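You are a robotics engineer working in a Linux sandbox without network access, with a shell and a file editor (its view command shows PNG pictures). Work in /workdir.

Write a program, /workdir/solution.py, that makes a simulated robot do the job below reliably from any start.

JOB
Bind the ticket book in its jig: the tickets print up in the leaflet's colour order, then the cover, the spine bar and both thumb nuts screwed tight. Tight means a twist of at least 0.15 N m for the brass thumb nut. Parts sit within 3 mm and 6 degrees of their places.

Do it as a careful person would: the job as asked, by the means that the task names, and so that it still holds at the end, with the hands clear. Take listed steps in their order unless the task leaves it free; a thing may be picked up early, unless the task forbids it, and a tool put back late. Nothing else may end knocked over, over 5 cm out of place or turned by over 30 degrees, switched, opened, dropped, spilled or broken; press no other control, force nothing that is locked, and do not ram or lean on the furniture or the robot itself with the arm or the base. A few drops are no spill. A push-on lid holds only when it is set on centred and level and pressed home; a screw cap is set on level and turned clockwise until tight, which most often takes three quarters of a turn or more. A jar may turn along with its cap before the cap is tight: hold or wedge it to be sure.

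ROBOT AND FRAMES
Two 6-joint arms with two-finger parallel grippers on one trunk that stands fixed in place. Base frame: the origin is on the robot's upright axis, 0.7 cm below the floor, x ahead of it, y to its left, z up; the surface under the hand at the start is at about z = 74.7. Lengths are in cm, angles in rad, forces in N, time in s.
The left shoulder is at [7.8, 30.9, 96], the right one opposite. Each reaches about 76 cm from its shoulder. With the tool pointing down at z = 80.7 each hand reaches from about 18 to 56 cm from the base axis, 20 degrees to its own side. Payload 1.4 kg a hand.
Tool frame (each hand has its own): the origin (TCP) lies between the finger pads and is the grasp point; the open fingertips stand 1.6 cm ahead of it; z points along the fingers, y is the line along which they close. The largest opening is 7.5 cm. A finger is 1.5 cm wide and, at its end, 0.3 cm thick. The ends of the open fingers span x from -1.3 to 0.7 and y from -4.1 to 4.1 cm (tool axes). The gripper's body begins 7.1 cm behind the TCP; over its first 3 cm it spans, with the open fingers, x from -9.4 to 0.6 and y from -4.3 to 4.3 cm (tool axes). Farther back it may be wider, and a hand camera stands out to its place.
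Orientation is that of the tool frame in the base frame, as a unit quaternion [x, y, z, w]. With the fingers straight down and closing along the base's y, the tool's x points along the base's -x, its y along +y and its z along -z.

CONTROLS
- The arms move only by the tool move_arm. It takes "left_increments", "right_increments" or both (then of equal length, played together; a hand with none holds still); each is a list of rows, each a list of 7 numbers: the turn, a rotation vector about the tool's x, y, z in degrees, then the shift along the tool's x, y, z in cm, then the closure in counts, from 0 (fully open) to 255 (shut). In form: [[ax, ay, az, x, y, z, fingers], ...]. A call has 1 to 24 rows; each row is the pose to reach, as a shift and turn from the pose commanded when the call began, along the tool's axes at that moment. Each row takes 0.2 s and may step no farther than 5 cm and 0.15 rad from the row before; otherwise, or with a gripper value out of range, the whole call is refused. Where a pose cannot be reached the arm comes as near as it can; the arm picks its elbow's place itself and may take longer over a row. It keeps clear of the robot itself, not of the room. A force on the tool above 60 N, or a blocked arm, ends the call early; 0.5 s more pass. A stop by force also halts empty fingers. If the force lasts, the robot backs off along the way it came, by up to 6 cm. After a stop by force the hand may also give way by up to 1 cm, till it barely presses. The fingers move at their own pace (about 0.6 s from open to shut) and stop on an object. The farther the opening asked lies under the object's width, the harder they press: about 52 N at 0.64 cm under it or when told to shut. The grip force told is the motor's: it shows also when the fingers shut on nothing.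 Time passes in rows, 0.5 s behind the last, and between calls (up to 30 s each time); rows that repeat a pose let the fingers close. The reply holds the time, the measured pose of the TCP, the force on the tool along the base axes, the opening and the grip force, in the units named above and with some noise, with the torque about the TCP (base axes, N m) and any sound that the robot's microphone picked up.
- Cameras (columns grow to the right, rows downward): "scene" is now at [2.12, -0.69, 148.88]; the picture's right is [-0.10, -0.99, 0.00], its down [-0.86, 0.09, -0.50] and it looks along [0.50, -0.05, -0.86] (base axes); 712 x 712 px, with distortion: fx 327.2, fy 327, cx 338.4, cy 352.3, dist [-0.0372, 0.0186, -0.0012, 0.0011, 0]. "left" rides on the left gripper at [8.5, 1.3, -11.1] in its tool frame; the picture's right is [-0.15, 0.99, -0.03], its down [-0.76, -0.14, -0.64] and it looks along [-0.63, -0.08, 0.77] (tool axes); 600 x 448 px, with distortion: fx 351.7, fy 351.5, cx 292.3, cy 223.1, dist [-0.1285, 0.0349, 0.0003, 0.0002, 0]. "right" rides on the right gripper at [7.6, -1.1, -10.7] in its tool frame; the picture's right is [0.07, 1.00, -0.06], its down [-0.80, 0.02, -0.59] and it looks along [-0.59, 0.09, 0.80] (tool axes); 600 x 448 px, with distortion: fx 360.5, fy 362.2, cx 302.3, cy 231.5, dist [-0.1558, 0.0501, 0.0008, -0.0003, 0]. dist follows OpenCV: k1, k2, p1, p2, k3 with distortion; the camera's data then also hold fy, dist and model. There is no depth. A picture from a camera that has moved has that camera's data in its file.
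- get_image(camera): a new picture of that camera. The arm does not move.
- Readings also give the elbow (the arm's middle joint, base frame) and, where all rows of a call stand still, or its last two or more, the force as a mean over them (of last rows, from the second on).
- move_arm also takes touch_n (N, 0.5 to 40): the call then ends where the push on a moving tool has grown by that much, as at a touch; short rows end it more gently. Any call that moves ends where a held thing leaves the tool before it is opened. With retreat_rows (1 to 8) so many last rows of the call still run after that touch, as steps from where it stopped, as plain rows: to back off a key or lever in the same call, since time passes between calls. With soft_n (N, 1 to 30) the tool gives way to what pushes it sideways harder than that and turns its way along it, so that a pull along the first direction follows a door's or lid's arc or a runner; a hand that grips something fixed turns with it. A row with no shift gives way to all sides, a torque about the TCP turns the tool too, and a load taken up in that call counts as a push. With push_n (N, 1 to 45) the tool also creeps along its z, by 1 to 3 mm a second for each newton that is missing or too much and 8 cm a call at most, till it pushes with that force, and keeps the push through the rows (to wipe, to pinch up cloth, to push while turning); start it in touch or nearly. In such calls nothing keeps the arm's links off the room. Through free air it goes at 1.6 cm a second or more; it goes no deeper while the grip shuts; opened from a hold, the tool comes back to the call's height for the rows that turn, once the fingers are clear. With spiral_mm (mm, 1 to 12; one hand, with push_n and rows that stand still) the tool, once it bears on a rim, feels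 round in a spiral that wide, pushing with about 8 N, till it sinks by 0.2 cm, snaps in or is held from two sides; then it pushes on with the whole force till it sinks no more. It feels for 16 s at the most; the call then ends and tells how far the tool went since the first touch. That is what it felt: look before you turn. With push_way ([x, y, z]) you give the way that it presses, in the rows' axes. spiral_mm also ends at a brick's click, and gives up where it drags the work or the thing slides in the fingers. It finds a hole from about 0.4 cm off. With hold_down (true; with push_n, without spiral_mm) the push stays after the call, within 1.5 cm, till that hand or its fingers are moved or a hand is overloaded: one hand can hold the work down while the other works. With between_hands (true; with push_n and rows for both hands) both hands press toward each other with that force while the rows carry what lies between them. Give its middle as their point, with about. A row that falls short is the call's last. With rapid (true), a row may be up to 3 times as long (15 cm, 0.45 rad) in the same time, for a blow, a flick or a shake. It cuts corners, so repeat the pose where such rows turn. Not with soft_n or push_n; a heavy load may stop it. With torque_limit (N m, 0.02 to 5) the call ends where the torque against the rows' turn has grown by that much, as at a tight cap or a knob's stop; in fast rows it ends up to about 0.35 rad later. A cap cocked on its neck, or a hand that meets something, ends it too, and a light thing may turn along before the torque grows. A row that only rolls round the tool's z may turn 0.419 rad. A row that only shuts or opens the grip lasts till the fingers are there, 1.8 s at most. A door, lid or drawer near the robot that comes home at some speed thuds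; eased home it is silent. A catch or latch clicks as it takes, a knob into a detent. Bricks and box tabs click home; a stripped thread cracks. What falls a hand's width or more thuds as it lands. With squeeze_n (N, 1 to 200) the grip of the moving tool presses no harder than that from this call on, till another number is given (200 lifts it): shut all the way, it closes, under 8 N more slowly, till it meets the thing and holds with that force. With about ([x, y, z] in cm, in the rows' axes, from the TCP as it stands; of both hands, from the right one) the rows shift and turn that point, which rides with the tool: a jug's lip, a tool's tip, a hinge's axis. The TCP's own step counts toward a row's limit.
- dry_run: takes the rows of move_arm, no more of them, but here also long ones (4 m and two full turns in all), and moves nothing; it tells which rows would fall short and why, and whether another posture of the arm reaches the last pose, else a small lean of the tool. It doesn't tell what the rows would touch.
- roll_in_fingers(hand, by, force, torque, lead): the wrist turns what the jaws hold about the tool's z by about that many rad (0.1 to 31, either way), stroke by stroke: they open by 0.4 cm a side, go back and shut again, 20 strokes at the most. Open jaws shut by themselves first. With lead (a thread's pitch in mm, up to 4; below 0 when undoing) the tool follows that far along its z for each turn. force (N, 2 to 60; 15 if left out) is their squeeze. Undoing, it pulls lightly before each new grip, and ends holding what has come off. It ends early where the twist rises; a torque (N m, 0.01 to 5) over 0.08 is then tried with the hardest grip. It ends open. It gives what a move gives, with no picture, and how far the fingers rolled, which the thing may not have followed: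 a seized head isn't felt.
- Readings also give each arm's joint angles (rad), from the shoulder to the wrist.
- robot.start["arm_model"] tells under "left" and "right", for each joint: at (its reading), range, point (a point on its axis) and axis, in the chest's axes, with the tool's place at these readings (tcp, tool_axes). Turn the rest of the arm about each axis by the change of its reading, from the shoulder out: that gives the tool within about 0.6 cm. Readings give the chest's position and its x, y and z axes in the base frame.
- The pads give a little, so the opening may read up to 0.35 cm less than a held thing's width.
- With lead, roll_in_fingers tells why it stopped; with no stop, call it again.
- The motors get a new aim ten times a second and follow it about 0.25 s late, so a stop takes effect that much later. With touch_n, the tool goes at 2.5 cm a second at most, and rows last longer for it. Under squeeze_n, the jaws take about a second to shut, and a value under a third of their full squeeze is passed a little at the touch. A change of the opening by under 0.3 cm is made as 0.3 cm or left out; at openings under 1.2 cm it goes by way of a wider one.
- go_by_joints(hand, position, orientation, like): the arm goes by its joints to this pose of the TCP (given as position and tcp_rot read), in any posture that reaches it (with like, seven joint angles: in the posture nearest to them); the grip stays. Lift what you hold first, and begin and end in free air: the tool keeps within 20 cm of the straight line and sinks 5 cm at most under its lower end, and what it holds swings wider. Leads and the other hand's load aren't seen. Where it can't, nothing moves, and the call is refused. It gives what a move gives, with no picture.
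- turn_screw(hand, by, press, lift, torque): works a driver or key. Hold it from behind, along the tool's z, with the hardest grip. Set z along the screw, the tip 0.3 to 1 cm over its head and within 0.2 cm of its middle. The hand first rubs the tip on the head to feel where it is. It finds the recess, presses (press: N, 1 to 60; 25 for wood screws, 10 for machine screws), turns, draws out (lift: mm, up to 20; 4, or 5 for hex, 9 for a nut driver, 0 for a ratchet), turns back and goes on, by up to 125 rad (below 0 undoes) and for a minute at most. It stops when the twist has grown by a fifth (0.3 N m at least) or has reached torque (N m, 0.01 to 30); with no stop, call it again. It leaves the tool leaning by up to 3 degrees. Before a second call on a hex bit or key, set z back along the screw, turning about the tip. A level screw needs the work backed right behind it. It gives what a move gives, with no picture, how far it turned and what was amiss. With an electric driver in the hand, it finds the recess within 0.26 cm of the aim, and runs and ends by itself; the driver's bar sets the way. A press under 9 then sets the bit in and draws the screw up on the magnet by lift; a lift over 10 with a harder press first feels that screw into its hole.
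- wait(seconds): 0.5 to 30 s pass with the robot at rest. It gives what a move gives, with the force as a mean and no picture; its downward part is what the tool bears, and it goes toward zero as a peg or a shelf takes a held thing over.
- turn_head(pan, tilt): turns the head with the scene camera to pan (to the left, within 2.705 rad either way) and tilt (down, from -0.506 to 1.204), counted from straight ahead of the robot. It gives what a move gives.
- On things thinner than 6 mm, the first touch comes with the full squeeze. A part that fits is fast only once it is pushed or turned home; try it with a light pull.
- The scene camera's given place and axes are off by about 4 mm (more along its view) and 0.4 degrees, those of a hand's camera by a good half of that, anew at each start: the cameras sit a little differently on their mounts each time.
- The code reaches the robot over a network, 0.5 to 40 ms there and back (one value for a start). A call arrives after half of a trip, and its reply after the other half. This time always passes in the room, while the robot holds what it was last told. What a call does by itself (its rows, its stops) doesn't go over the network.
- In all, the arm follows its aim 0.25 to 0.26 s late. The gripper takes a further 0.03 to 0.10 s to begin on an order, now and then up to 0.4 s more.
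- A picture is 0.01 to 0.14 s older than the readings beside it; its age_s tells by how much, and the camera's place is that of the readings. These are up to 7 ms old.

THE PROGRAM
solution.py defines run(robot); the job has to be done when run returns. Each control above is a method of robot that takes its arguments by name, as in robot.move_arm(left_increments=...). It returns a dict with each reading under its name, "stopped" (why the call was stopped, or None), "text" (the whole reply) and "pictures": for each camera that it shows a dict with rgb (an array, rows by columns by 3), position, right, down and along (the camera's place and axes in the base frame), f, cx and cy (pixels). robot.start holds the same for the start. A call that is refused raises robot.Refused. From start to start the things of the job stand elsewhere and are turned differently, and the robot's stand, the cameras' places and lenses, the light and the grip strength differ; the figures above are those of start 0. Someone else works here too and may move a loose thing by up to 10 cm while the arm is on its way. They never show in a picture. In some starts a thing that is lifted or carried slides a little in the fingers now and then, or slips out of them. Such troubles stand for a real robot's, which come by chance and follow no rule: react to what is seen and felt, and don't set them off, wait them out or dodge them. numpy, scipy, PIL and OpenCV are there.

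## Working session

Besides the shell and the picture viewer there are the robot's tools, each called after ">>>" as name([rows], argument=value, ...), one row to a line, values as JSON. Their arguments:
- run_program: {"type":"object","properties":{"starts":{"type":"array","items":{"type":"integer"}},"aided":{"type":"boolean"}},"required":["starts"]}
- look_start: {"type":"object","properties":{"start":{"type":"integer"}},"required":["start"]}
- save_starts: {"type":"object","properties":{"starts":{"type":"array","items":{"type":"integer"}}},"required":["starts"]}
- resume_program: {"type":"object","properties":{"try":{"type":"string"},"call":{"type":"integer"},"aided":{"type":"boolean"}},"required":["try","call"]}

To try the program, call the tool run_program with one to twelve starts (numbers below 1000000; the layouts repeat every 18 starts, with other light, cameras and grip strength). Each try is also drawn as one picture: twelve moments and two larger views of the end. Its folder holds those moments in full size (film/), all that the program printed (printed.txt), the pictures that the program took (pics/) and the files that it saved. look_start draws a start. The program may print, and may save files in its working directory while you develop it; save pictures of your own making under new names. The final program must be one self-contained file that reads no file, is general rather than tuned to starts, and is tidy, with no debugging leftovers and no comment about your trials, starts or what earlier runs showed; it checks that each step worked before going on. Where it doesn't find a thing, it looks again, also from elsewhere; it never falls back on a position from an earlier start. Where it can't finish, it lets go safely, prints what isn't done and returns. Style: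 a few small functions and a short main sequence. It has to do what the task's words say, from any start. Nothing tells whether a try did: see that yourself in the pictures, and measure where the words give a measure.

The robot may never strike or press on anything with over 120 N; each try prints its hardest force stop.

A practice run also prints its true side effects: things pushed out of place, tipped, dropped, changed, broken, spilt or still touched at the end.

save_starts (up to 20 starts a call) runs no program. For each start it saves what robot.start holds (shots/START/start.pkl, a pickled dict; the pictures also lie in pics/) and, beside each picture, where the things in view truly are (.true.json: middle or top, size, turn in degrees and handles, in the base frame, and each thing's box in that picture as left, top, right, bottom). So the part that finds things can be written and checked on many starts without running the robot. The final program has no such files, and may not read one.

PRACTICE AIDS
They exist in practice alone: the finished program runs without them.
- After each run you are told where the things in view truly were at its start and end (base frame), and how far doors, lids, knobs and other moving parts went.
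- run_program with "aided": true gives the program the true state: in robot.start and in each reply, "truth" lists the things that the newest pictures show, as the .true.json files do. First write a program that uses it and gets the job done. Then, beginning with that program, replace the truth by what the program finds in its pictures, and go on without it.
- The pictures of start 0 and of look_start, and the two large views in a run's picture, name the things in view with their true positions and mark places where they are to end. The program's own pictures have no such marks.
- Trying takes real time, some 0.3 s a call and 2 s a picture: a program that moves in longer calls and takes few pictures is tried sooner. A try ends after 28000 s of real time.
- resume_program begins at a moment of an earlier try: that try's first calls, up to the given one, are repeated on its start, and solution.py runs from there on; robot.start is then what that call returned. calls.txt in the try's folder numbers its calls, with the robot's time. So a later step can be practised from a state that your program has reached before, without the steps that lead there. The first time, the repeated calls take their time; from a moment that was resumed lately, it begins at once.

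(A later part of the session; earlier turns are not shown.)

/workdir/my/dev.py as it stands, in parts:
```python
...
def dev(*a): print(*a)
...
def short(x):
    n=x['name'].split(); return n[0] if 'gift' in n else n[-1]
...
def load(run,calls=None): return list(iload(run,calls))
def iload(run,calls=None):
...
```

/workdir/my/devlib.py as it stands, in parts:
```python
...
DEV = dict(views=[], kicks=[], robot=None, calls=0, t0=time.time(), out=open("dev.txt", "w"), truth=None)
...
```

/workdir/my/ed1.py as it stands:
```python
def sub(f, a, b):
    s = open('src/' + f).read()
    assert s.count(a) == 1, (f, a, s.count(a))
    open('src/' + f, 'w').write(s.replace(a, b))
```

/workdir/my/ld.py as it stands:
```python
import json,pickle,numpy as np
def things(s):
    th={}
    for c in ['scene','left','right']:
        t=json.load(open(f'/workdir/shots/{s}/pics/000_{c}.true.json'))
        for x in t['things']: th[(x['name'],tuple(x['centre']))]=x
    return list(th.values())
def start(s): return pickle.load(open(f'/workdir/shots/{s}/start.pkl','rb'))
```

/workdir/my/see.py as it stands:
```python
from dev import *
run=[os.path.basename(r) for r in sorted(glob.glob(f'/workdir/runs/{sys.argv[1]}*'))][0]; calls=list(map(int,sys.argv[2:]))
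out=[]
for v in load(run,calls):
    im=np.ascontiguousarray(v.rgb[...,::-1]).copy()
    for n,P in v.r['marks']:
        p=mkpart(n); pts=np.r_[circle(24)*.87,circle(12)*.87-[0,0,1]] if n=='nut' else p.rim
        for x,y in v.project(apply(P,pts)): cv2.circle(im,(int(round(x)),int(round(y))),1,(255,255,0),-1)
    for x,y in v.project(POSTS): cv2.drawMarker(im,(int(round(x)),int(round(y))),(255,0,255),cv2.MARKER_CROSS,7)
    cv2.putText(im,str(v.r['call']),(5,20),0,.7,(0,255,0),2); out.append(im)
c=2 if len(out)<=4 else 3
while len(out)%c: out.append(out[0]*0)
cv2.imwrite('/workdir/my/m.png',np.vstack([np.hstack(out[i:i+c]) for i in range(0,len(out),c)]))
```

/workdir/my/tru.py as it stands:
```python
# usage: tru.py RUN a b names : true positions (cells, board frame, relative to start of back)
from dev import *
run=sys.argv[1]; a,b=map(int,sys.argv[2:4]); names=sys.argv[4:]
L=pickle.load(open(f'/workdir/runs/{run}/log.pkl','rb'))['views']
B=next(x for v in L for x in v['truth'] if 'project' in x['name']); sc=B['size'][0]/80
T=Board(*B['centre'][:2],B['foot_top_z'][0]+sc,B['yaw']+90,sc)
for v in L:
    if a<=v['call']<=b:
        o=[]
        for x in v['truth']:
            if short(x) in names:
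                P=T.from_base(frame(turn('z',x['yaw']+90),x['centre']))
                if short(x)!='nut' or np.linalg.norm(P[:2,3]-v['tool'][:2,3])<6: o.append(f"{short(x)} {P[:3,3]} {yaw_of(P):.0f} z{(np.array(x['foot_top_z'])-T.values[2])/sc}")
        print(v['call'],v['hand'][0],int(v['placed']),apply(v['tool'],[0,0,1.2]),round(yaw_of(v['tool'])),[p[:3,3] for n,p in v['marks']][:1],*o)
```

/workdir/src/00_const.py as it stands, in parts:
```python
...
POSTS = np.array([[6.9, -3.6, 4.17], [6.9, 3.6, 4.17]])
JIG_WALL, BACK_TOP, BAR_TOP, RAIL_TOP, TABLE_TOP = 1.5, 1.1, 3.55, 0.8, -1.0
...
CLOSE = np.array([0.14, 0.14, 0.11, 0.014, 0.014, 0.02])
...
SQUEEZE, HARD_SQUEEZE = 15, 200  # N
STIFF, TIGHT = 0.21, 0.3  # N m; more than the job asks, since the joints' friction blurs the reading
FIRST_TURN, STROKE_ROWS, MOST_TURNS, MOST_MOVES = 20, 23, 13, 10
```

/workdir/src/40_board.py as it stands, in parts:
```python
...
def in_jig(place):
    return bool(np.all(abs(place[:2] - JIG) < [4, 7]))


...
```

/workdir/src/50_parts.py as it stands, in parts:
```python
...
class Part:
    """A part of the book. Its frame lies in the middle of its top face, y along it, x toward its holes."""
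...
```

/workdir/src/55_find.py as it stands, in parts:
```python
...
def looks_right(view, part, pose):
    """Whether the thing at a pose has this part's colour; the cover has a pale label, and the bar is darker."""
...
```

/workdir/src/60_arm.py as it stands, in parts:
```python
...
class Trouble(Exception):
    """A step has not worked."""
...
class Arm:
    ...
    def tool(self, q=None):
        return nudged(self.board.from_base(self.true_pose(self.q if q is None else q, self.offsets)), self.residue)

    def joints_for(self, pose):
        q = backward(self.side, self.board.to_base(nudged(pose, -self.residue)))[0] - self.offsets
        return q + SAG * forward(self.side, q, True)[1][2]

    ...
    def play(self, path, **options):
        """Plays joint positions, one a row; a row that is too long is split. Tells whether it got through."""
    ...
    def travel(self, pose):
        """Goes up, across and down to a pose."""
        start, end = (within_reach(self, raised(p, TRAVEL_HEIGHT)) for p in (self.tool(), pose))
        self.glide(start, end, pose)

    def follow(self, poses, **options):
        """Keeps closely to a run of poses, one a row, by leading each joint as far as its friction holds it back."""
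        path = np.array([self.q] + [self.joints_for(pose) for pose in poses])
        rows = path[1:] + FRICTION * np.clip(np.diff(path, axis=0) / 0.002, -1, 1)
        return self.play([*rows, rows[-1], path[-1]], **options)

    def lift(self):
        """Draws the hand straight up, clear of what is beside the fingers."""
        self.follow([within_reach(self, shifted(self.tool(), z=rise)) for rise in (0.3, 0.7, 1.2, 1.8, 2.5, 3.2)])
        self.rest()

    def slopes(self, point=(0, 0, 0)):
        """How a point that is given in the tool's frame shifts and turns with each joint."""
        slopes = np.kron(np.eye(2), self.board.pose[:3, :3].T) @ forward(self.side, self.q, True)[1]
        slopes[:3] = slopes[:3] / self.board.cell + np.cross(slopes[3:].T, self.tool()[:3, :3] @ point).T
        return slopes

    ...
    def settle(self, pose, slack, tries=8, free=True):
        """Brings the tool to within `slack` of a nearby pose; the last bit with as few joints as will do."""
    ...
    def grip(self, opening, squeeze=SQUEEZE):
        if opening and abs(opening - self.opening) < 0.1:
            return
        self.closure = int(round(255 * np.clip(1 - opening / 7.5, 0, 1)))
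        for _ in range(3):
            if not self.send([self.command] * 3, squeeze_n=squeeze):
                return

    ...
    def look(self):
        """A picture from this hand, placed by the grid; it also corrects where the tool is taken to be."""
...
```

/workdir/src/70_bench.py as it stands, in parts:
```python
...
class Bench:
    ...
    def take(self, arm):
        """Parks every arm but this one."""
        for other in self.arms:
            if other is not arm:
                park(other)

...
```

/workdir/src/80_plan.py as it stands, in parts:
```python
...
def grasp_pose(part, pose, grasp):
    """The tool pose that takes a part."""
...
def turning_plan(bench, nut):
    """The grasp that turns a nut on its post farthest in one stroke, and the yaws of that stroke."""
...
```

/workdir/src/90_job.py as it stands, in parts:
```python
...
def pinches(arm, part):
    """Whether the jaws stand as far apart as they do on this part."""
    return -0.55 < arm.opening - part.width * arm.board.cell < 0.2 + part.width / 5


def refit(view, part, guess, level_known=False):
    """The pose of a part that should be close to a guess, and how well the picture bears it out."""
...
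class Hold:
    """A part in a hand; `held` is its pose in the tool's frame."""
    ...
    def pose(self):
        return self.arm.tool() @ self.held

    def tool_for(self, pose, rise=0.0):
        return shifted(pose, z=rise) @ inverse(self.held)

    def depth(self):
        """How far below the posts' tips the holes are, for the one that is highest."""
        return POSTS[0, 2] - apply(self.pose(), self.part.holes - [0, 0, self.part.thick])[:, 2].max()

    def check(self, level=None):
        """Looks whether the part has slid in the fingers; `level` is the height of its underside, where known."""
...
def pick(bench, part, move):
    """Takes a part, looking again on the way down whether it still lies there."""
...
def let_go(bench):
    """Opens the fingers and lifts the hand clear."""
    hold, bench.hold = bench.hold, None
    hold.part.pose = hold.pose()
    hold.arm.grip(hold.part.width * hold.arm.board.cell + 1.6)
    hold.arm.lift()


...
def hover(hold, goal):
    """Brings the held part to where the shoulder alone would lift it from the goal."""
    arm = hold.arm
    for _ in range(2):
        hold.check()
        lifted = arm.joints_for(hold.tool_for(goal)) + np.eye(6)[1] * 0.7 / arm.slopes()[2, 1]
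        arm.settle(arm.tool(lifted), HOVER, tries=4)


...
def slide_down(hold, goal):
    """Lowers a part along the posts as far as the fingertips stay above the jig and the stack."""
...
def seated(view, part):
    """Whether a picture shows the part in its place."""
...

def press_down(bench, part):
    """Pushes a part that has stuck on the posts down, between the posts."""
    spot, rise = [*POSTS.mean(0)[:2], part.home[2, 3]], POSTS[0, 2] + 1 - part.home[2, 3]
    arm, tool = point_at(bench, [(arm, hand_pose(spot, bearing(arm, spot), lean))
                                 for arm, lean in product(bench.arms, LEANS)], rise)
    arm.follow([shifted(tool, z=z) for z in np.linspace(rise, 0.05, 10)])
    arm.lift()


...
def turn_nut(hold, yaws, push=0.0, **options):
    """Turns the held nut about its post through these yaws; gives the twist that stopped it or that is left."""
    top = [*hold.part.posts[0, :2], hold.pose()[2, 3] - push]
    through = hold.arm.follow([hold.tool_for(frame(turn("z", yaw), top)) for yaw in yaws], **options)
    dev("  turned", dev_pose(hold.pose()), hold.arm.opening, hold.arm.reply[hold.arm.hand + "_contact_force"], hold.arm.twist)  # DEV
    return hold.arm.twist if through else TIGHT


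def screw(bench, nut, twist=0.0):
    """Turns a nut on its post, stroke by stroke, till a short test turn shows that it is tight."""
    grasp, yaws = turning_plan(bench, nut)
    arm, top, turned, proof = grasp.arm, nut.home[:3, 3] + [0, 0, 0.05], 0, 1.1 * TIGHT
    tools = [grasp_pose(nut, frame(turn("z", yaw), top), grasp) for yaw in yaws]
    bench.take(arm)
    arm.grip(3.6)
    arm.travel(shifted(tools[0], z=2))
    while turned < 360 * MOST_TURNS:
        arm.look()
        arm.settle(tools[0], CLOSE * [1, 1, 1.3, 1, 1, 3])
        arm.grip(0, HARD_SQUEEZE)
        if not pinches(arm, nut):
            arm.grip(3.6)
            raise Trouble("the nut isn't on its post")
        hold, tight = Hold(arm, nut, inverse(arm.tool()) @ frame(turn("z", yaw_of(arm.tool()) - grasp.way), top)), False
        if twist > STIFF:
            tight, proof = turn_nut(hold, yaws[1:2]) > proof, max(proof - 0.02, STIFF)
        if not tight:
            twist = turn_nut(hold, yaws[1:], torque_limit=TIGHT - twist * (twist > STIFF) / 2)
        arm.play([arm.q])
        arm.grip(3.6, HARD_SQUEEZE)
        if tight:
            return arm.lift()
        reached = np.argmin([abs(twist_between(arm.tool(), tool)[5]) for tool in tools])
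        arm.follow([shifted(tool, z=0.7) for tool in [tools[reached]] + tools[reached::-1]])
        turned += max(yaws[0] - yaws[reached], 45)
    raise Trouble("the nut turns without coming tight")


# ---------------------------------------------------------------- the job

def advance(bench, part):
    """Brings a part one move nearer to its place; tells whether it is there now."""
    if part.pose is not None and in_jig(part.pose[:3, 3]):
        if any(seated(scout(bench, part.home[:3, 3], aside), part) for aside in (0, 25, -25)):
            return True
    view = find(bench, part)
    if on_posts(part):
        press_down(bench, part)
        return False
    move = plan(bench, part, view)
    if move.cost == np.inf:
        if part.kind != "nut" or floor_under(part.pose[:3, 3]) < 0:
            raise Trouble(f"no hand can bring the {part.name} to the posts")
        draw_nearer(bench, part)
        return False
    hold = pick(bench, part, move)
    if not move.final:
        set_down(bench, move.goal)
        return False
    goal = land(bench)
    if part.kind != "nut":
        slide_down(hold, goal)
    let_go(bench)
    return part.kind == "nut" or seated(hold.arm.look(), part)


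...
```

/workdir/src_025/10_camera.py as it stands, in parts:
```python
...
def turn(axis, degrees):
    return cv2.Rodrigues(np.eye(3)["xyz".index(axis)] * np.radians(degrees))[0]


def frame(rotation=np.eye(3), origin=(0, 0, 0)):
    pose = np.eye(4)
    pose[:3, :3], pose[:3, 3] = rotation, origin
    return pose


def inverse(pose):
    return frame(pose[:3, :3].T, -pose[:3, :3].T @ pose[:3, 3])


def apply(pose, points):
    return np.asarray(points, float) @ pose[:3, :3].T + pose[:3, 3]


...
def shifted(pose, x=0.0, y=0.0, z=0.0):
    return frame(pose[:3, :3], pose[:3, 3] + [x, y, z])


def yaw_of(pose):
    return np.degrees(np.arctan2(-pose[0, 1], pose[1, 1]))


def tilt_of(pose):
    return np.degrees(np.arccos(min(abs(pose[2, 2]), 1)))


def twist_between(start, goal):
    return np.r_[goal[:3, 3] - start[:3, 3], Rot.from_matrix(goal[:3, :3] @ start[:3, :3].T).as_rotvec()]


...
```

```bash
cd /workdir; grep -n "TROUBLE\|plan bar\|gripped\|set down\|DROP" runs/030_start23/dev.txt | sed -n '10,40p' | cut -c1-150; cd my; python3 tru.py 030_start23 560 1560 bar back | sed 's/\[\]//' | cut -c1-250 | awk 'NR%22==1'
```

```text
76:[368]   gripped 5.01 [-0.05  0.03 -0.09 -0.37  0.17  0.08]
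86:[408]   gripped 5.21 [ 0.05  0.04  0.01 -0.19  0.27  0.4 ]
96:[438] plan bar 2.2 right (90, 25, 1.6, 0, 0) from (-13.88 19.28 0.80 yaw -141.4 tilt 0.0) to True
97:[450]   gripped 1.32 [ 0.03  0.06  0.06 -0.09 -0.3  -0.56]
99:[454] DROP at row 10 of 12
100:[456] TROUBLE dropped on purpose
191:[659] TROUBLE the bar is nowhere to be seen
198:[671] plan bar 8.3 right (90, 5, 0, 0, 0) from (5.54 1.76 3.43 yaw 2.9 tilt 0.3) to (-7.00 0.00 0.80 yaw 120.0 tilt 0.0)
201:[688]   gripped 1.74 [ 0.45  0.   -0.02  0.33 -1.64 -0.46]
204:[696]   set down (-6.89 0.01 1.00 yaw -60.3 tilt 0.6) for (-7.00 0.00 0.88 yaw -60.0 tilt 0.0)
206:[703] plan bar 0.1 right (90, 5, 0, 0, 0) from (-6.87 0.06 0.80 yaw -60.0 tilt 0.0) to True
207:[712]   gripped 1.29 [-0.07 -0.06  0.05 -0.19 -0.09  0.23]
430:[1066] TROUBLE the bar doesn't go onto the posts
432:[1072]   set down (-6.99 -0.16 1.00 yaw -60.1 tilt 0.1) for (-7.00 0.00 0.88 yaw -60.0 tilt 0.0)
434:[1079] plan bar 0.1 right (90, 5, 0, 0, 0) from (-6.97 -0.25 0.80 yaw -60.1 tilt 0.0) to True
435:[1089]   gripped 1.29 [ 0.05 -0.05 -0.02  0.09 -0.38  0.16]
673:[1472] TROUBLE the bar doesn't go onto the posts
675:[1478]   set down (-7.01 -0.15 0.97 yaw -60.0 tilt 0.1) for (-7.00 0.00 0.88 yaw -60.0 tilt 0.0)
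677:[1485] plan bar 0.1 right (90, 5, 0, 0, 0) from (-6.98 -0.34 0.80 yaw -60.7 tilt 0.0) to True
678:[1494]   gripped 1.29 [-0.06 -0.02  0.09 -0.31 -0.01  0.35]
692:[1550]   gripped 1.65 [-0.05 -0.01 -0.07  0.03 -0.37  0.06]
694:[1554] DROP at row 4 of 11
695:[1556] TROUBLE dropped on purpose
705:[1598]   gripped 1.62 [ 0.01  0.01 -0.    0.25 -0.64  0.15]
733:[1770]   gripped 0.06 [ 0.21 -0.25  1.07 -0.01 -0.77  0.21]
734:[1770] TROUBLE the nut isn't between the fingers
742:[1804]   gripped 1.6 [ 0.03  0.01 -0.01  0.82 -0.62  0.36]
744:[1808] DROP at row 4 of 8
745:[1810] TROUBLE dropped on purpose
756:[1858]   gripped 1.65 [ 0.06  0.07  0.1   0.27 -0.31  0.15]
564 r 1 [ 1.82 -1.36  8.36] 30 [array([ 1.72, -2.28,  3.98])] bar [5.53 1.74 3.12] 3 z[2.71 3.53] back [ 5.05 -0.01  2.5 ] 0 z[0.85 4.25]
647 r 1 [  0.45 -32.51   7.81] -18  bar [5.53 1.74 3.12] 3 z[2.71 3.53] back [ 5.05 -0.01  2.5 ] 0 z[0.85 4.25]
726 r 1 [ 7.03 -0.07  5.42] 90 [array([7.02, 0.15, 5.58])] bar [7.1  0.12 5.18] 0 z[4.77 5.69] back [ 5.15 -0.01  2.81] 0 z[0.75 4.97]
774 r 1 [ 6.9  -0.85  5.43] 90 [array([ 6.81, -0.05,  5.01])] bar [ 6.91 -0.7   5.18] -1 z[4.77 5.59] back [ 5.15 -0.01  2.81] 0 z[0.75 4.97]
818 r 1 [ 7.   -0.79  5.36] 90 [array([6.9 , 0.12, 4.95])] bar [ 7.01 -0.6   5.18] 0 z[4.77 5.69] back [ 5.15 -0.01  2.81] 0 z[0.75 4.97]
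859 r 1 [ 6.88 -0.88  5.27] 90 [array([6.77, 0.09, 4.93])] bar [ 6.91 -0.6   5.18] 0 z[4.77 5.59] back [ 5.05 -0.01  2.81] 0 z[0.75 4.97]
900 r 1 [ 7.27 -0.68  5.93] 91 [array([7.17, 0.26, 5.67])] bar [ 7.32 -0.49  5.9 ] 1 z[5.38 6.41] back [ 5.05 -0.01  2.81] 0 z[0.75 4.97]
939 r 1 [ 7.04 -0.77  5.18] 90 [array([6.95, 0.14, 4.97])] bar [ 7.11 -0.49  5.18] 0 z[4.77 5.59] back [ 5.05 -0.01  2.81] 0 z[0.75 4.97]
977 r 1 [ 6.88 -0.82  5.16] 90 [array([6.78, 0.12, 4.97])] bar [ 6.91 -0.6   5.18] 0 z[4.77 5.59] back [ 5.05 -0.01  2.81] 0 z[0.75 4.97]
1017 r 1 [ 7.11 -0.98  5.74] 90 [array([7.02, 0.03, 5.6 ])] bar [ 7.12 -0.7   5.8 ] -1 z[5.28 6.31] back [ 5.05 -0.01  2.81] 0 z[0.75 4.97]
1055 r 1 [ 7.25 -0.93  5.36] 90 [array([ 7.15, -0.01,  5.23])] bar [ 7.32 -0.7   5.49] 0 z[5.07 5.9 ] back [ 5.05 -0.01  2.81] 0 z[0.75 4.97]
1115 r 1 [ 6.95 -0.08  5.34] 90 [array([6.94, 0.03, 5.55])] bar [7.   0.02 5.18] 0 z[4.77 5.59] back [ 5.05 -0.01  2.81] 0 z[0.75 4.97]
1159 r 1 [ 7.09 -0.61  5.5 ] 90 [array([6.99, 0.  , 5.15])] bar [ 7.11 -0.49  5.38] 0 z[4.97 5.8 ] back [ 5.05 -0.01  2.81] 0 z[0.75 4.97]
1204 r 1 [ 7.01 -0.59  5.4 ] 90 [array([6.9 , 0.08, 5.05])] bar [ 7.01 -0.5   5.28] 0 z[4.87 5.69] back [ 4.94 -0.02  2.81] 0 z[0.75 4.97]
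1243 r 1 [ 7.28 -0.46  6.03] 90 [array([7.19, 0.28, 5.77])] bar [ 7.32 -0.39  6.  ] 0 z[5.59 6.41] back [ 4.94 -0.02  2.81] 0 z[0.75 4.97]
1285 r 1 [ 7.  -0.8  5.2] 90 [array([ 6.9 , -0.05,  4.97])] bar [ 7.01 -0.7   5.18] 0 z[4.77 5.59] back [ 4.94 -0.02  2.81] 0 z[0.75 4.97]
1323 r 1 [ 7.11 -0.69  5.14] 90 [array([7.01, 0.07, 4.97])] bar [ 7.12 -0.6   5.18] 0 z[4.77 5.59] back [ 4.94 -0.02  2.81] 0 z[0.75 4.97]
1364 r 1 [ 6.98 -0.63  5.47] 90 [array([6.88, 0.18, 5.3 ])] bar [ 7.01 -0.5   5.59] 0 z[5.07 6.  ] back [ 4.94 -0.02  2.81] 0 z[0.75 4.87]
1404 r 1 [ 6.96 -0.8   5.55] 90 [array([ 6.86, -0.05,  5.45])] bar [ 7.01 -0.7   5.69] 0 z[5.28 6.1 ] back [ 4.94 -0.02  2.81] 0 z[0.75 4.87]
1443 r 1 [ 7.08 -0.94  5.09] 90 [array([ 6.98, -0.13,  5.03])] bar [ 7.12 -0.8   5.28] 0 z[4.87 5.69] back [ 4.94 -0.02  2.81] 0 z[0.75 4.87]
1495 r 1 [-7.14 -0.44  0.68] 30 [array([-6.98, -0.33,  0.8 ])] bar [-7.   -0.33  0.44] -61 z[0.03 0.85] back [ 4.84 -0.02  2.81] 0 z[0.75 4.87]
```

```bash
cd /workdir/my; python3 tru.py 030_start23 665 1700 back | sed 's/\[\]//; s/\[array([^)]*)\]//' | cut -c1-250 | awk '/back/{k=$0; sub(/^.*back/,"",k); sub(/z\[.*/,"",k); if(k!=p) print; p=k}' | head -30; python3 see.py 030_start23 671 689 703 1495; sed -n 1,45p ../src/50_parts.py
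```

```text
665 r 1 [1.84 0.13 8.26] 32  back [ 5.05 -0.01  2.5 ] 0 z[0.85 4.25]
689 r 1 [6.15 1.6  3.26] 93  back [ 5.05 -0.01  2.6 ] 0 z[0.85 4.35]
694 r 1 [-6.33 -0.35  3.88] 32  back [ 5.15 -0.01  2.81] 0 z[0.75 4.97]
832 r 1 [ 6.94 -0.78  5.34] 90  back [ 5.05 -0.01  2.81] 0 z[0.75 4.97]
1171 r 1 [ 6.97 -0.7   5.32] 90  back [ 4.94 -0.02  2.81] 0 z[0.75 4.97]
1469 r 1 [ 7.1  -0.94  4.99] 90  back [ 4.84 -0.02  2.81] 0 z[0.75 4.87]
1520 r 1 [ 6.96 -0.12  5.18] 91  back [ 5.05 -0.01  2.5 ] 0 z[0.85 4.25]
1621 r 1 [ 6.92 -4.12  5.47] 107  back [ 5.05 -0.01  2.5 ] -1 z[0.85 4.25]
1630 r 1 [ 6.66 -3.86  4.15] 108  back [ 5.05 -0.01  2.5 ] 0 z[0.85 4.25]
1638 r 1 [ 6.67 -3.79  4.24] 108  back [ 5.05 -0.01  2.5 ] -1 z[0.85 4.25]
1646 r 1 [ 6.63 -3.88  4.25] 108  back [ 5.05 -0.01  2.5 ] 0 z[0.85 4.25]
1654 r 1 [ 6.6  -3.87  4.28] 108  back [ 5.05 -0.01  2.5 ] -1 z[0.85 4.25]
1662 r 1 [ 6.71 -3.92  4.25] 108  back [ 5.05 -0.01  2.5 ] 0 z[0.85 4.25]
1670 r 1 [ 6.67 -3.95  4.27] 108  back [ 5.05 -0.01  2.5 ] -1 z[0.85 4.25]


# ---------------------------------------------------------------- finding parts in pictures

class Part:
    """A part of the book. Its frame lies in the middle of its top face, y along it, x toward its holes."""

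    def __init__(self, name, posts, level, beneath):
        self.name, self.kind, self.posts, self.level = name, name if name in SIZES else "ticket", posts, level
        self.width, self.length, self.thick, hole_x = SIZES[self.kind]
        self.is_card = self.kind in ("ticket", "cover")
        self.holes = posts - posts.mean(0) + [hole_x, 0, 0]
        self.home = frame(origin=[*(posts[0] - self.holes[0])[:2], level + self.thick])
        self.mouth = self.holes.mean(0) - [0, 0, self.thick]
        self.corners = np.array(list(product((-0.5, 0.5), (-0.5, 0.5), (-1, 0)))) * [self.width, self.length, self.thick]
        self.beneath, self.pose, self.misses, self.failures = beneath, None, [], []
        along = np.linspace(-1, 1, 28) * (self.length / 2 - 0.4)
        across = [x for x in np.linspace(-1, 1, 14) * (self.width / 2 - 0.3)
                  if self.kind != "ticket" or abs(x - NOTCH_X) > 0.75]
        rim = np.array([p for s in (1, -1) for p in [[s * self.width / 2, y, 0] for y in along]
                        + [[x, s * self.length / 2, 0] for x in across]])
        outward = np.trunc(rim / [self.width, self.length, 1] * 2.001)
        self.rim = np.concatenate([rim] + [hole + circle(16) * HOLE_RADIUS for hole in self.holes])
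        self.outward = np.concatenate([outward] + [-circle(16)] * len(self.holes))
        self.on_hole = np.arange(len(self.rim)) >= len(rim)
        self.plain = np.array([[hole_x, y, 0] for y in along if abs(abs(y) - POSTS[1, 1]) > 0.6])

    def distance(self, points):
        """How far points, given in the part's frame, lie outside its outline."""
        if self.kind == "nut":
            return np.hypot(points[..., 0], points[..., 1]) - self.width / 2
        return np.maximum(abs(points[..., 0]) - self.width / 2, abs(points[..., 1]) - self.length / 2)

    def twins(self, pose):
        """The poses that come to the same for this part."""
        step = 360 if self.is_card else 10 if self.kind == "nut" and tilt_of(pose) < 1 else 180
        faces = [pose] + [pose @ frame(turn("x", 180), (0, 0, -self.thick))] * int(tilt_of(pose) > 60)
        return [face @ frame(turn("z", angle)) for face in faces for angle in range(0, 360, step)]


def circle(count):
    angles = np.linspace(0, 2 * np.pi, count, endpoint=False)
    return np.c_[np.cos(angles), np.sin(angles), 0 * angles]
```

View /workdir/my/m.png

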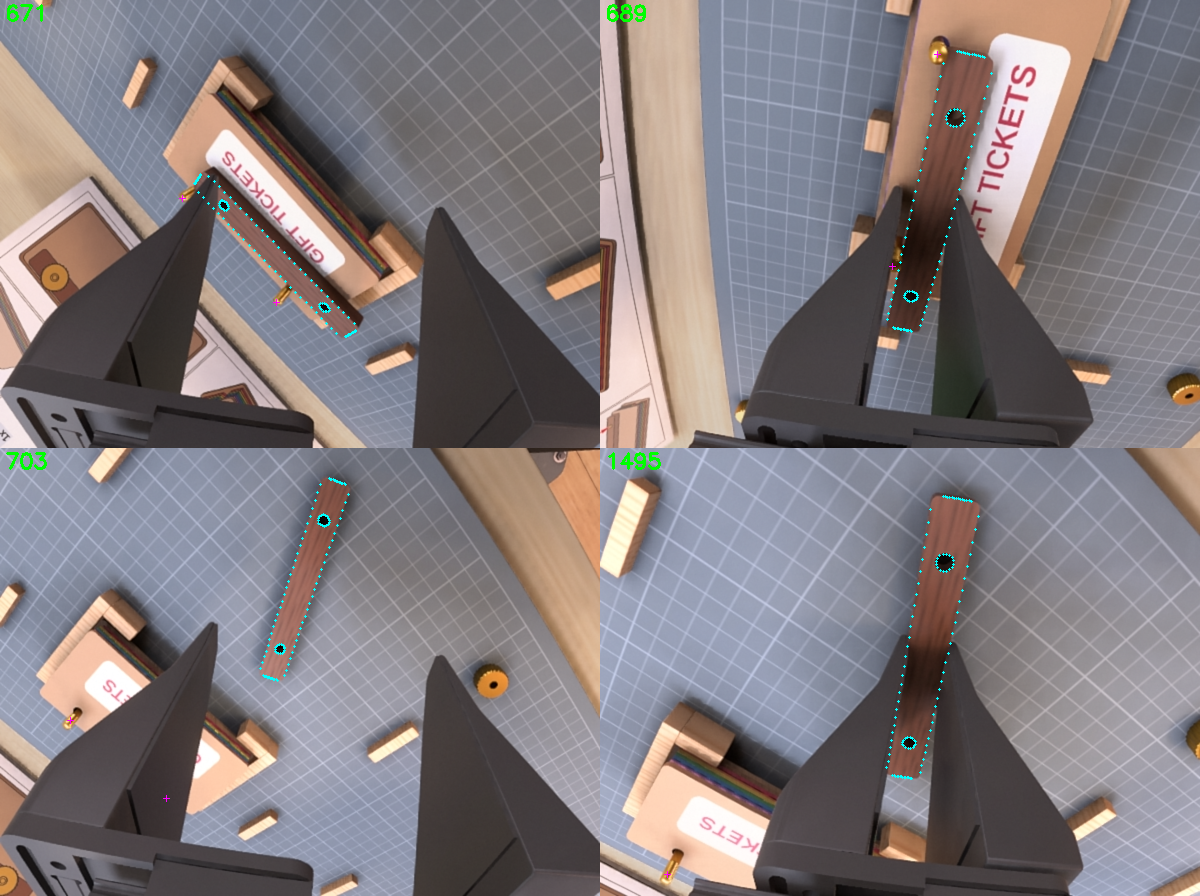

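```bash
cd /workdir; cat src/70_bench.py; grep -n "beneath\|misses" src/*.py | cut -c1-170; cat my/devtail.py; cd my; python3 tru.py 030_start32 745 786 nut | sed 's/\[\]//' | cut -c1-120
```

```text
# ---------------------------------------------------------------- the workplace

class Bench:
    """The robot at its work: both arms, the board, the leaflet, the latest overview and what is held."""

    def __init__(self, robot):
        self.robot = robot
        self.overview = self.order = self.leaflet = self.hold = None
        self.board = find_board(View(robot.start["pictures"]["scene"])) or Board(45, 0, BOARD_HEIGHT, 0, 1)
        self.arms = [Arm(robot, hand, self.board) for hand in ("left", "right")]

    def take(self, arm):
        """Parks every arm but this one."""
        for other in self.arms:
            if other is not arm:
                park(other)

    def look(self):
        """A picture of the whole board, with the hands out of the way."""
        self.take(None)
        self.overview = View(self.robot.get_image(camera="scene")["pictures"]["scene"])
        return self.place_overview()

    def place_overview(self):
        self.overview.pose = self.board.from_base(self.overview.read)
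        self.overview.bare, self.overview.board_colour = board_pixels(self.overview)
        return self.overview

    def get_ready(self):
        """Finds the board, reads the leaflet and calibrates the arms."""
        for head in (None, (0, 0.9), (0.3, 0.75), (-0.3, 0.75)):
            if head:
                self.robot.turn_head(pan=head[0], tilt=head[1])
            board = find_board(self.look())
            leaflet = board and read_leaflet(self.overview, board)
            if leaflet:
                break
        else:
            raise Trouble("the board and its leaflet can't be made out")
        self.board, (self.order, self.leaflet) = board, leaflet
        for arm in self.arms:
            arm.board = board
        calibrate(self.arms, [survey(arm, self.place_overview()) for arm in self.arms])

    def leaflet_gap(self, points):
        """How many cm points lie in front of the leaflet, or beside it."""
        local = apply(inverse(self.leaflet) @ self.board.pose, points * self.board.cell)
        return np.maximum(-local[..., 0], abs(local[..., 1]) - 24)

    def strain(self, arm, pose, hand=HAND):
        """A cost of a tool pose: 0 where it is easy, infinite where it is out of reach or the hand would touch."""
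        points = apply(pose, hand / arm.board.cell)
        over_jig = np.all(abs(points[:, :2] - POSTS.mean(0)[:2]) < [6, 9], axis=1)
        in_base = apply(arm.board.pose, points * arm.board.cell)
        gaps = np.r_[points[:, 2] - np.where(over_jig, POSTS[0, 2] + 1, JIG_WALL + 0.5),
                     in_base[:, 0] - np.where(in_base[:, 2] > 88, 12, 16), self.leaflet_gap(points) - 1.5,
                     arm.side * (in_base[:, 1] - parking_place(arm.board, -arm.side)[1]) - 14]
        q, reach = backward(arm.side, arm.board.to_base(pose))
        q = q - arm.offsets
        room = min(gaps.min(), reach - 0.3, 10 * np.min(q - JOINT_RANGE[0]), 10 * np.min(JOINT_RANGE[1] - q))
        return np.inf if room < 0.05 else 8 * max(1 - room, 0) ** 3 + 0.1 * abs(q[5])


def bearing(arm, place):
    """The yaw at which the hand's camera faces away from the arm's shoulder."""
    way = place - arm.board.from_base(frame(origin=ARM_BASE * [1, arm.side, 1]))[:3, 3]
    return np.degrees(np.arctan2(way[1], way[0]))


def scout(bench, place, aside=0.0, distance=21.0):
    """A hand camera's view of a place, from as nearly above as the nearer arm can get."""
    arm = bench.arms[int(bench.board.to_base(frame(origin=place))[1, 3] < 0)]
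    camera = arm.camera_in_tool()
    aim = frame(origin=-apply(camera, distance * unit(np.array([0, -0.2, 1]))))
    poses = [raised(hand_pose(place, bearing(arm, place), lean, aside) @ aim, TRAVEL_HEIGHT)
             for lean in (22, 30, 10, 0, -10, -20)]
    pose = next((p for p in poses if bench.strain(arm, p) < 1), poses[-1])
    bench.take(arm)
    arm.grip(7.5)
    arm.travel(within_reach(arm, pose))
    return arm.look()


def measure(view, part, guess, least=0.95):
    """The pose of a part that should be lying near a guess, or None."""
    if part.kind == "nut":
        pose, score = fit_nut([view], guess, (1.2, 1.2, 0, 0, 0), (13, 13, 1, 1, 1))
        dev("  nut measured", pose[:3, 3], round(score, 2))  # DEV
        return pose if score > 0.4 else None
    pose = recognise(view, part, guess, least)
    if pose is None or view.fits[0].max() < 1.5: dev("  measured", part.name, view.fits[0], dev_pose(view.fits[1]), pose is not None or getattr(view, "colours", 0))  # DEV
    dev_mark(part, view.fits[1] if pose is None else pose)  # DEV
    return pose


def measure_nut(bench, view, guess):
    """A nut's pose from two views, which also tell its height and whether it lies flat; or None."""
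    views = [view, scout(bench, guess[:3, 3], aside=28, distance=19)]
    guess = shifted(guess, z=0.3)
    flat, flat_score = fit_nut(views, guess, (1.2, 1.2, 2, 0, 0), (13, 13, 13, 1, 1), hole=0.25)
    free, free_score = fit_nut(views, flat @ frame(turn("x", 45), [0, -0.35, -0.15]), (0.6, 0.6, 0.75, 45, 165),
                               (7, 7, 7, 5, 12), hole=0.25)
    dev("  nut flat", flat[:3, 3], round(flat_score, 2), "free", dev_pose(free), round(free_score, 2))  # DEV
    if max(flat_score, free_score) < 0.72:
        return None
    sunk = floor_under(flat[:3, 3]) + 1 - flat[2, 3]
    return shifted(flat, z=sunk * (abs(sunk) < 0.4)) if flat_score > free_score - 0.06 else free


def find(bench, part):
    """Looks for a part where it last was, where the overview suggests it, and then all over the board.

    A place where the fingers have twice shut on nothing is passed over till all others are searched."""
    def sighted(view, heights=(0.7,) if part.kind == "nut" else (0.7, part.level + 0.8), least=0.3):
        return [pose for pose in sightings(view, part, heights, least) if bench.leaflet_gap(pose[:3, 3]) > 1.5
                and sum(np.linalg.norm((pose - miss)[:2, 3]) < 2 for miss in part.misses) < 2]

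    def places():
        if part.pose is not None:
            yield part.pose[:3, 3], 0
        likely = [pose[:3, 3] for pose in sighted(bench.look(), (0.7,), 0.12)[:4]]
        yield from [*product(likely[:1], (0, -25)), *product(likely[1:], (0,))]
        for y, x in product((0, 17, 34, -17, -34), (-12, 0, 13)):
            yield np.array([x, y, 0.0]), 0

    for place, aside in places():
        view = scout(bench, place, aside)
        for guess in sighted(view)[:2]:
            if np.linalg.norm(guess[:2, 3] - place[:2]) > 5:
                view, place = scout(bench, guess[:3, 3]), guess[:3, 3]
                guess = min(sighted(view) or [guess], key=lambda pose: np.linalg.norm(pose[:3, 3] - place))
            dev("  sighted", part.name, dev_pose(guess))  # DEV
            part.pose = (measure_nut(bench, view, guess) if part.kind == "nut"
                         else measure(view, part, guess, 1.12 if part.is_card else 0.95))
            if part.pose is not None:
                return view
    part.misses.clear()
    raise Trouble(f"the {part.name} is nowhere to be seen")
src/50_parts.py:8:    def __init__(self, name, posts, level, beneath):
src/50_parts.py:16:        self.beneath, self.pose, self.misses, self.failures = beneath, None, [], []
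src/55_find.py:65:    rivals = [part.beneath] if stacked else list(TICKETS) if part.kind == "ticket" else []
src/70_bench.py:118:                and sum(np.linalg.norm((pose - miss)[:2, 3]) < 2 for miss in part.misses) < 2]
src/70_bench.py:139:    part.misses.clear()
src/90_job.py:74:    part.misses += [] if pinches(arm, part) else [pose]
src/90_job.py:166:        misses, height = np.linalg.norm((slopes * step)[[0, 1, 5]], axis=0) * [0, 0, 0, 1, 1, 1], -error[2]
src/90_job.py:167:        if DEV.get("aim"): dev("      aiming", round(height, 2), misses[3:])  # DEV
src/90_job.py:170:        if misses.max() > slack * (1 + 2 * (height > 0.55)) and height > 0.07:
src/90_job.py:171:            arm.kick(0.85 * step * (misses > 0.8 * slack))
src/90_job.py:176:    dev("    aim", round((slack - 0.03) / 0.03 * 15), deg(-error), misses[3:])  # DEV
src/90_job.py:177:    if misses.max() > 0.25 and not is_nut:


real_run, real_parts = run, parts_in_order
def dev_ready(bench):
    c = pickle.load(open(f"/workdir/runs/{DEV['resume']}/cal.pkl", "rb"))
    bench.order, bench.leaflet, bench.board = c["order"], c["leaflet"], Board(*c["board"])
    for a, (b, a.mount, a.offsets, a.kicks) in zip(bench.arms, c["arms"]):
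        a.board = Board(*b); a.closure = int(255 * (1 - a.opening / 7.5)); a.rest()
    bench.look()
def run(robot):
    global parts_in_order
    spy = dev_start(robot)
    if DEV.get("resume"):
        spy.start = dict(spy.wait(seconds=0.5)); spy.start["pictures"] = spy.get_image(camera="scene")["pictures"]
        Bench.get_ready = dev_ready
    def parts_in_order(c):
        class Rest(list):
            def __getitem__(self, i): return parts[i] if i < 0 else list.__getitem__(self, i)
        parts = real_parts(c)
        return Rest(parts[DEV.get("first", 0):])
    try: real_run(spy)
    except Exception:
        import traceback; dev(traceback.format_exc())
    finally: dev_end()
748 l 1 [ 6.95 -3.85  5.26] 49  nut [ 6.83 -3.58  3.99] -15 z[3.46 4.52]
757 l 1 [ 6.87 -3.83  5.27] 49  nut [ 6.82 -3.69  3.99] 180 z[3.46 4.42]
766 l 1 [ 6.79 -3.82  5.24] 49  nut [ 6.82 -3.69  3.99] 102 z[3.46 4.42]
777 l 1 [ 6.8  -3.79  5.28] 49  nut [ 6.82 -3.69  3.99] 54 z[3.46 4.42]
```

```bash
cd /workdir/my; sed -n 52,75p ../src/55_find.py; cat > t50.py <<'E'
from dev import *
cover=Part('cover',POSTS,2.5,'pink')
for run in sys.argv[1:]:
    L=pickle.load(open(f'/workdir/runs/{run}/log.pkl','rb'))['views']
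    step=[int(l.split(']')[0][1:]) for l in open(f'/workdir/runs/{run}/dev.txt') if 'STEP 8' in l][0]
    calls=[]
    for v in L:
        if v['call']>step and v['opening']>3 and v['placed']:
            c=apply(inverse(v['pose']),np.array([5,0,2.7]))
            if abs(c[0]/c[2])<.45 and -.5<c[1]/c[2]<.15 and v['tool'][2,3]>6.9: calls.append(v['call'])
    for v in iload(run,calls[:14]):
        s,p=refit(v,cover,cover.home)
        b=[x for x in v.r['truth'] if short(x)=='back']
        h=np.diff(b[0]['foot_top_z'])[0] if b else 0
        print(run[-2:],v.r['call'],round(v.r['opening']),'true h',round(h,1),round(s,2),abs(apply(p,cover.holes)-apply(cover.home,cover.holes)).max(0),round(tilt_of(p),1),int(looks_right(v,cover,p)))
E
python3 t50.py 030_start20 030_start23 030_start30 030_start19 030_start34
```

```text
    middle = np.array([[x, y, 0] for x in (-1.6, -0.8, 0.1) for y in np.linspace(-3.8, 3.8, 20)])
    colours = []
    for points in (part.plain, middle):
        pixels = view.project(apply(pose, points))
        if view.sees(pixels).sum() < 4:
            return False
        shade = np.median(sample(view.shade, pixels[view.sees(pixels)]), 0)
        colours.append(describe_colour(shade - view.board_colour))
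    view.colours = colours  # DEV
    (own, label), stacked = colours, in_jig(pose[:3, 3])
    gap = colour_gap(own, COLOURS[part.name])
    if part.kind == "bar":
        return gap < 2.5 and own[2] < (-0.15 if stacked else 0.3)
    rivals = [part.beneath] if stacked else list(TICKETS) if part.kind == "ticket" else []
    labelled = label[1] < 0.6 * own[1] and label[2] > own[2] + 0.1
    return (gap < 3 and labelled == (part.kind == "cover")
            and all(gap <= colour_gap(own, COLOURS[rival]) for rival in rivals))


def recognise(view, part, guess, least=0.95):
    """The pose of a card or the bar near a rough guess, or None; lying flat on something, if it may be."""
    def fit(start, freedom, reaches, bonus):
        pose, agreement = fit_part(view, part, start, freedom, reaches)
        sunk = pose[2, 3] < floor_under(pose[:3, 3]) + part.thick - 0.8
20 495 8 true h 3.2 0.81 [0.38 0.04 0.34] 1.2 1
20 499 8 true h 3.2 0.87 [0.1  0.04 0.08] 0.2 1
20 502 8 true h 3.2 0.89 [0.14 0.09 0.03] 0.4 1
20 505 8 true h 3.2 0.78 [0.41 0.06 0.5 ] 2.5 1
20 616 8 true h 3.2 0.72 [0.9  0.32 1.63] 0.5 1
20 619 8 true h 3.2 0.52 [0.43 0.11 0.69] 4.4 1
20 622 8 true h 3.2 0.7 [0.29 0.21 0.8 ] 6.2 1
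20 625 8 true h 3.2 0.78 [0.92 0.43 1.89] 2.2 1
20 731 4 true h 4.0 0.57 [0.06 0.12 0.3 ] 7.4 1
20 807 4 true h 3.9 0.54 [0.02 0.56 0.92] 10.2 1
20 818 4 true h 3.9 0.35 [0.95 0.5  1.53] 8.9 1
20 916 4 true h 3.9 0.59 [0.15 0.42 1.23] 7.6 1
20 925 4 true h 4.4 0.47 [0.83 0.35 1.21] 4.8 1
20 974 4 true h 4.0 0.58 [0.14 0.53 1.26] 7.6 1
23 463 7 true h 3.3 0.61 [0.46 0.65 1.98] 1.3 0
23 466 7 true h 3.3 0.83 [0.12 0.12 0.02] 0.2 0
23 469 7 true h 3.3 0.59 [0.26 0.11 0.5 ] 2.3 1
23 473 7 true h 3.3 0.64 [0.43 0.57 2.14] 1.8 0
23 476 7 true h 3.3 0.79 [0.79 0.74 1.26] 6.2 1
23 502 7 true h 3.3 0.63 [0.8  0.49 1.31] 7.5 1
23 508 7 true h 3.3 0.54 [0.27 0.04 0.34] 3.9 1
23 511 7 true h 3.3 0.71 [0.32 0.09 0.37] 3.8 1
23 530 7 true h 3.3 0.72 [0.36 0.12 0.54] 4.0 1
23 533 7 true h 3.3 0.58 [0.77 0.45 1.19] 3.7 1
23 536 7 true h 3.3 0.66 [0.11 0.1  0.09] 0.5 1
23 542 7 true h 3.3 0.73 [0.25 0.25 0.27] 4.0 0
23 550 8 true h 3.3 0.63 [0.12 0.05 0.1 ] 1.3 0
23 564 7 true h 3.3 0.73 [0.77 0.73 1.25] 8.4 1
30 473 8 true h 3.2 0.72 [0.67 0.64 1.33] 9.8 1
30 476 8 true h 3.2 0.74 [0.4  0.16 0.44] 2.8 1
30 479 8 true h 3.2 0.86 [0.12 0.16 0.02] 0.5 1
30 482 8 true h 3.2 0.72 [0.41 0.15 0.93] 6.9 1
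30 485 8 true h 3.2 0.86 [0.13 0.14 0.11] 1.0 1
30 551 8 true h 3.2 0.67 [0.19 0.14 0.59] 8.7 1
30 554 8 true h 3.2 0.63 [0.68 0.48 1.29] 1.8 1
30 557 8 true h 3.2 0.66 [0.24 0.3  0.78] 3.1 1
30 560 8 true h 3.2 0.71 [0.36 0.06 1.  ] 1.6 1
30 612 4 true h 3.2 0.76 [0.62 0.45 1.46] 5.8 1
30 1093 8 true h 3.2 0.64 [0.07 0.1  0.67] 1.6 1
30 1096 8 true h 3.2 0.7 [0.05 0.02 0.22] 2.4 1
30 1099 8 true h 3.2 0.72 [0.02 0.23 0.33] 2.2 1
30 1102 8 true h 3.2 0.64 [0.06 0.1  0.57] 1.8 1
19 491 8 true h 3.3 0.84 [0.2  0.17 0.14] 0.4 0
19 494 8 true h 3.3 0.87 [0.11 0.13 0.05] 0.1 0
19 497 8 true h 3.3 0.73 [0.66 0.06 0.77] 3.8 1
19 500 8 true h 3.3 0.74 [0.22 0.11 0.28] 2.6 0
19 552 8 true h 3.3 0.86 [0.15 0.13 0.06] 0.5 0
19 587 7 true h 3.3 0.81 [0.17 0.12 0.1 ] 0.3 0
19 590 7 true h 3.3 0.89 [0.11 0.13 0.04] 0.1 0
19 593 7 true h 3.3 0.7 [0.62 0.05 0.7 ] 3.5 1
19 596 7 true h 3.3 0.79 [0.17 0.15 0.14] 2.3 0
19 624 7 true h 3.3 0.8 [0.26 1.71 0.5 ] 11.6 0
19 632 7 true h 3.3 0.73 [0.35 0.1  0.44] 2.7 1
19 649 7 true h 3.3 0.88 [0.14 0.11 0.05] 0.4 0
19 661 7 true h 3.3 0.81 [0.16 0.16 0.16] 2.4 0
19 665 3 true h 3.3 0.7 [0.1  0.08 0.11] 1.7 0
34 564 8 true h 3.2 0.67 [0.34 0.01 0.33] 1.7 0
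34 567 8 true h 3.2 0.81 [0.17 0.21 0.15] 0.1 0
34 570 8 true h 3.2 0.78 [0.92 0.12 0.92] 6.7 0
34 573 8 true h 3.2 0.76 [0.98 0.74 1.48] 7.2 0
34 608 8 true h 3.2 0.77 [0.23 0.03 0.16] 1.8 0
34 618 8 true h 3.2 0.75 [0.21 0.01 0.12] 2.1 0
34 641 8 true h 3.2 0.8 [1.21 0.82 1.3 ] 4.6 0
34 645 3 true h 3.2 0.83 [0.02 0.01 0.04] 0.5 0
34 702 8 true h 3.2 0.7 [0.21 0.16 0.65] 10.7 1
34 705 8 true h 3.2 0.64 [0.7  0.71 1.25] 12.7 1
34 728 8 true h 3.2 0.72 [0.3  0.16 0.85] 9.9 1
34 731 8 true h 3.2 0.77 [0.23 0.7  0.8 ] 6.6 1
34 734 8 true h 3.2 0.75 [0.16 0.03 0.6 ] 11.0 1
34 737 8 true h 3.2 0.69 [0.26 0.2  0.85] 10.0 1
```

```bash
cd /workdir; cat > my/e66.py <<'E'
from ed1 import sub
f='src/90_job.py'
sub(f,"< 0.2 + part.width / 5","< 0.05 + part.width / 5")
sub(f,'''    for _ in range(2):
        hold.check()
        lifted = arm.joints_for(hold.tool_for(goal)) + np.eye(6)[1] * 0.7 / arm.slopes()[2, 1]
''','''    for rise in (1.4, 0.7, 0.7)[int(hold.depth() > -1.2):]:
        hold.check()
        lifted = arm.joints_for(hold.tool_for(goal)) + np.eye(6)[1] * rise / arm.slopes()[2, 1]
''')
sub(f,'''def press_down(bench, part):
    """Pushes a part that has stuck on the posts down, between the posts."""
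    spot, rise = [*POSTS.mean(0)[:2], part.home[2, 3]], POSTS[0, 2] + 1 - part.home[2, 3]
''','''def press_down(bench, height):
    """Presses the book flat between its posts, in case a part sticks on them or the book hangs askew in the jig."""
    spot, rise = [*POSTS.mean(0)[:2], height], POSTS[0, 2] + 1.5 - height
''')
sub(f,'''np.linspace(rise, 0.05, 10)])
    arm.lift()
''','''np.linspace(rise, -0.5, 10)])
    dev("  pressed", round(arm.tool()[2, 3] - tool[2, 3], 2), arm.reply[arm.hand + "_contact_force"])  # DEV
    arm.lift()
''')
a=open(f).read()
i,j=a.index("def screw("),a.index("# ---------------------------------------------------------------- the job")
a=a[:i]+'''def feel_twist(hold, enough):
    """Turns the held nut on in small steps till it resists enough; gives the greatest twist that was felt."""
    twist = 0.0
    for yaw in yaw_of(hold.pose()) - np.arange(4, 64, 4):
        if twist <= enough:
            twist = max(twist, turn_nut(hold, [yaw]))
    return twist


def screw(bench, nut, twist=0.0):
    """Turns a nut on its post, stroke by stroke, till a slow turn shows that it is tight.

    Where the pads keep slipping round a stiff nut, the twist that counts as proof is lowered toward STIFF."""
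    grasp, yaws = turning_plan(bench, nut)
    arm, top, turned, proof = grasp.arm, nut.home[:3, 3] + [0, 0, 0.05], 0, TIGHT
    tools = [grasp_pose(nut, frame(turn("z", yaw), top), grasp) for yaw in yaws]
    bench.take(arm)
    arm.grip(3.6)
    arm.travel(shifted(tools[0], z=2))
    while turned < 360 * MOST_TURNS:
        arm.look()
        arm.settle(tools[0], CLOSE * [1, 1, 1.3, 1, 1, 3])
        slow = twist > STIFF
        try:
            arm.grip(0, HARD_SQUEEZE)
            if not pinches(arm, nut):
                raise Trouble("the nut isn't on its post")
            hold = Hold(arm, nut, inverse(arm.tool()) @ frame(turn("z", yaw_of(arm.tool()) - grasp.way), top))
            twist = feel_twist(hold, proof) if slow else turn_nut(hold, yaws[1:], torque_limit=TIGHT)
            arm.play([arm.q])
        finally:
            arm.grip(3.6, HARD_SQUEEZE)
        if slow and twist > proof:
            return arm.lift()
        if slow and twist > STIFF:
            proof = max(proof - 0.03, STIFF)
        reached = np.argmin([abs(twist_between(arm.tool(), tool)[5]) for tool in tools])
        arm.follow([shifted(tool, z=0.7) for tool in [tools[reached]] + tools[reached::-1]])
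        turned += max(yaws[0] - yaws[reached], 45)
    raise Trouble("the nut turns without coming tight")


'''+a[j:]
open(f,'w').write(a)
sub(f,'''        press_down(bench, part)
        return False
''','''        press_down(bench, min(part.home[2, 3], BAR_TOP))
        return False
    if part.was_at_book and not in_jig(part.pose[:3, 3]):
        press_down(bench, part.level)
''')
sub(f,'''    hold = pick(bench, part, move)
    if not move.final:
''','''    hold = pick(bench, part, move)
    part.was_at_book = move.final or in_jig(move.start[:3, 3])
    if not move.final:
''')
sub(f,'''    if part.kind != "nut":
        slide_down(hold, goal)
    let_go(bench)
    return part.kind == "nut" or seated(hold.arm.look(), part)
''','''    if part.kind == "nut":
        let_go(bench)
        press_down(bench, part.level)
        return True
    slide_down(hold, goal)
    let_go(bench)
    return seated(hold.arm.look(), part)
''')
sub('src/50_parts.py',"        self.beneath, self.pose, self.misses, self.failures = beneath, None, [], []\n","        self.beneath, self.pose, self.was_at_book, self.misses, self.failures = beneath, None, False, [], []\n")
E
PYTHONPATH=my python3 my/e66.py; cat > my/x3.py <<'E'

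_fit_on = fit_on
def fit_on(bench, part):
    part.was_at_book = part.kind == "bar"
    return _fit_on(bench, part)
E
my/exp.sh "resume='030_start23',first=8,count=2,most=3" my/x3.py; sed -n 695,700p runs/030_start23/calls.txt
```

```text
695 900.6 s move_arm
696 901.5 s move_arm
697 902.8 s move_arm
698 905.0 s move_arm
699 905.7 s go_by_joints
700 907.5 s move_armTraceback (most recent call last):
  File "/workdir/my/e66.py", line 3, in <module>
    sub(f,"< 0.2 + part.width / 5","< 0.05 + part.width / 5")
    ~~~^^^^^^^^^^^^^^^^^^^^^^^^^^^^^^^^^^^^^^^^^^^^^^^^^^^^^^
  File "/workdir/my/ed1.py", line 2, in sub
    s = open('src/' + f).read()
        ~~~~^^^^^^^^^^^^
FileNotFoundError: [Errno 2] No such file or directory: 'src/src/90_job.py'
```

```bash
cd /workdir; sed -i "s#^f='src/90_job.py'#f='90_job.py'#; s#open(f)#open('src/'+f)#; s#open(f,'w')#open('src/'+f,'w')#; s#sub('src/50_parts.py'#sub('50_parts.py'#" my/e66.py; PYTHONPATH=my python3 my/e66.py && my/exp.sh "resume='030_start23',first=8,count=2,most=3" my/x3.py; grep -c feel_twist solution.py
```

```text
2
```

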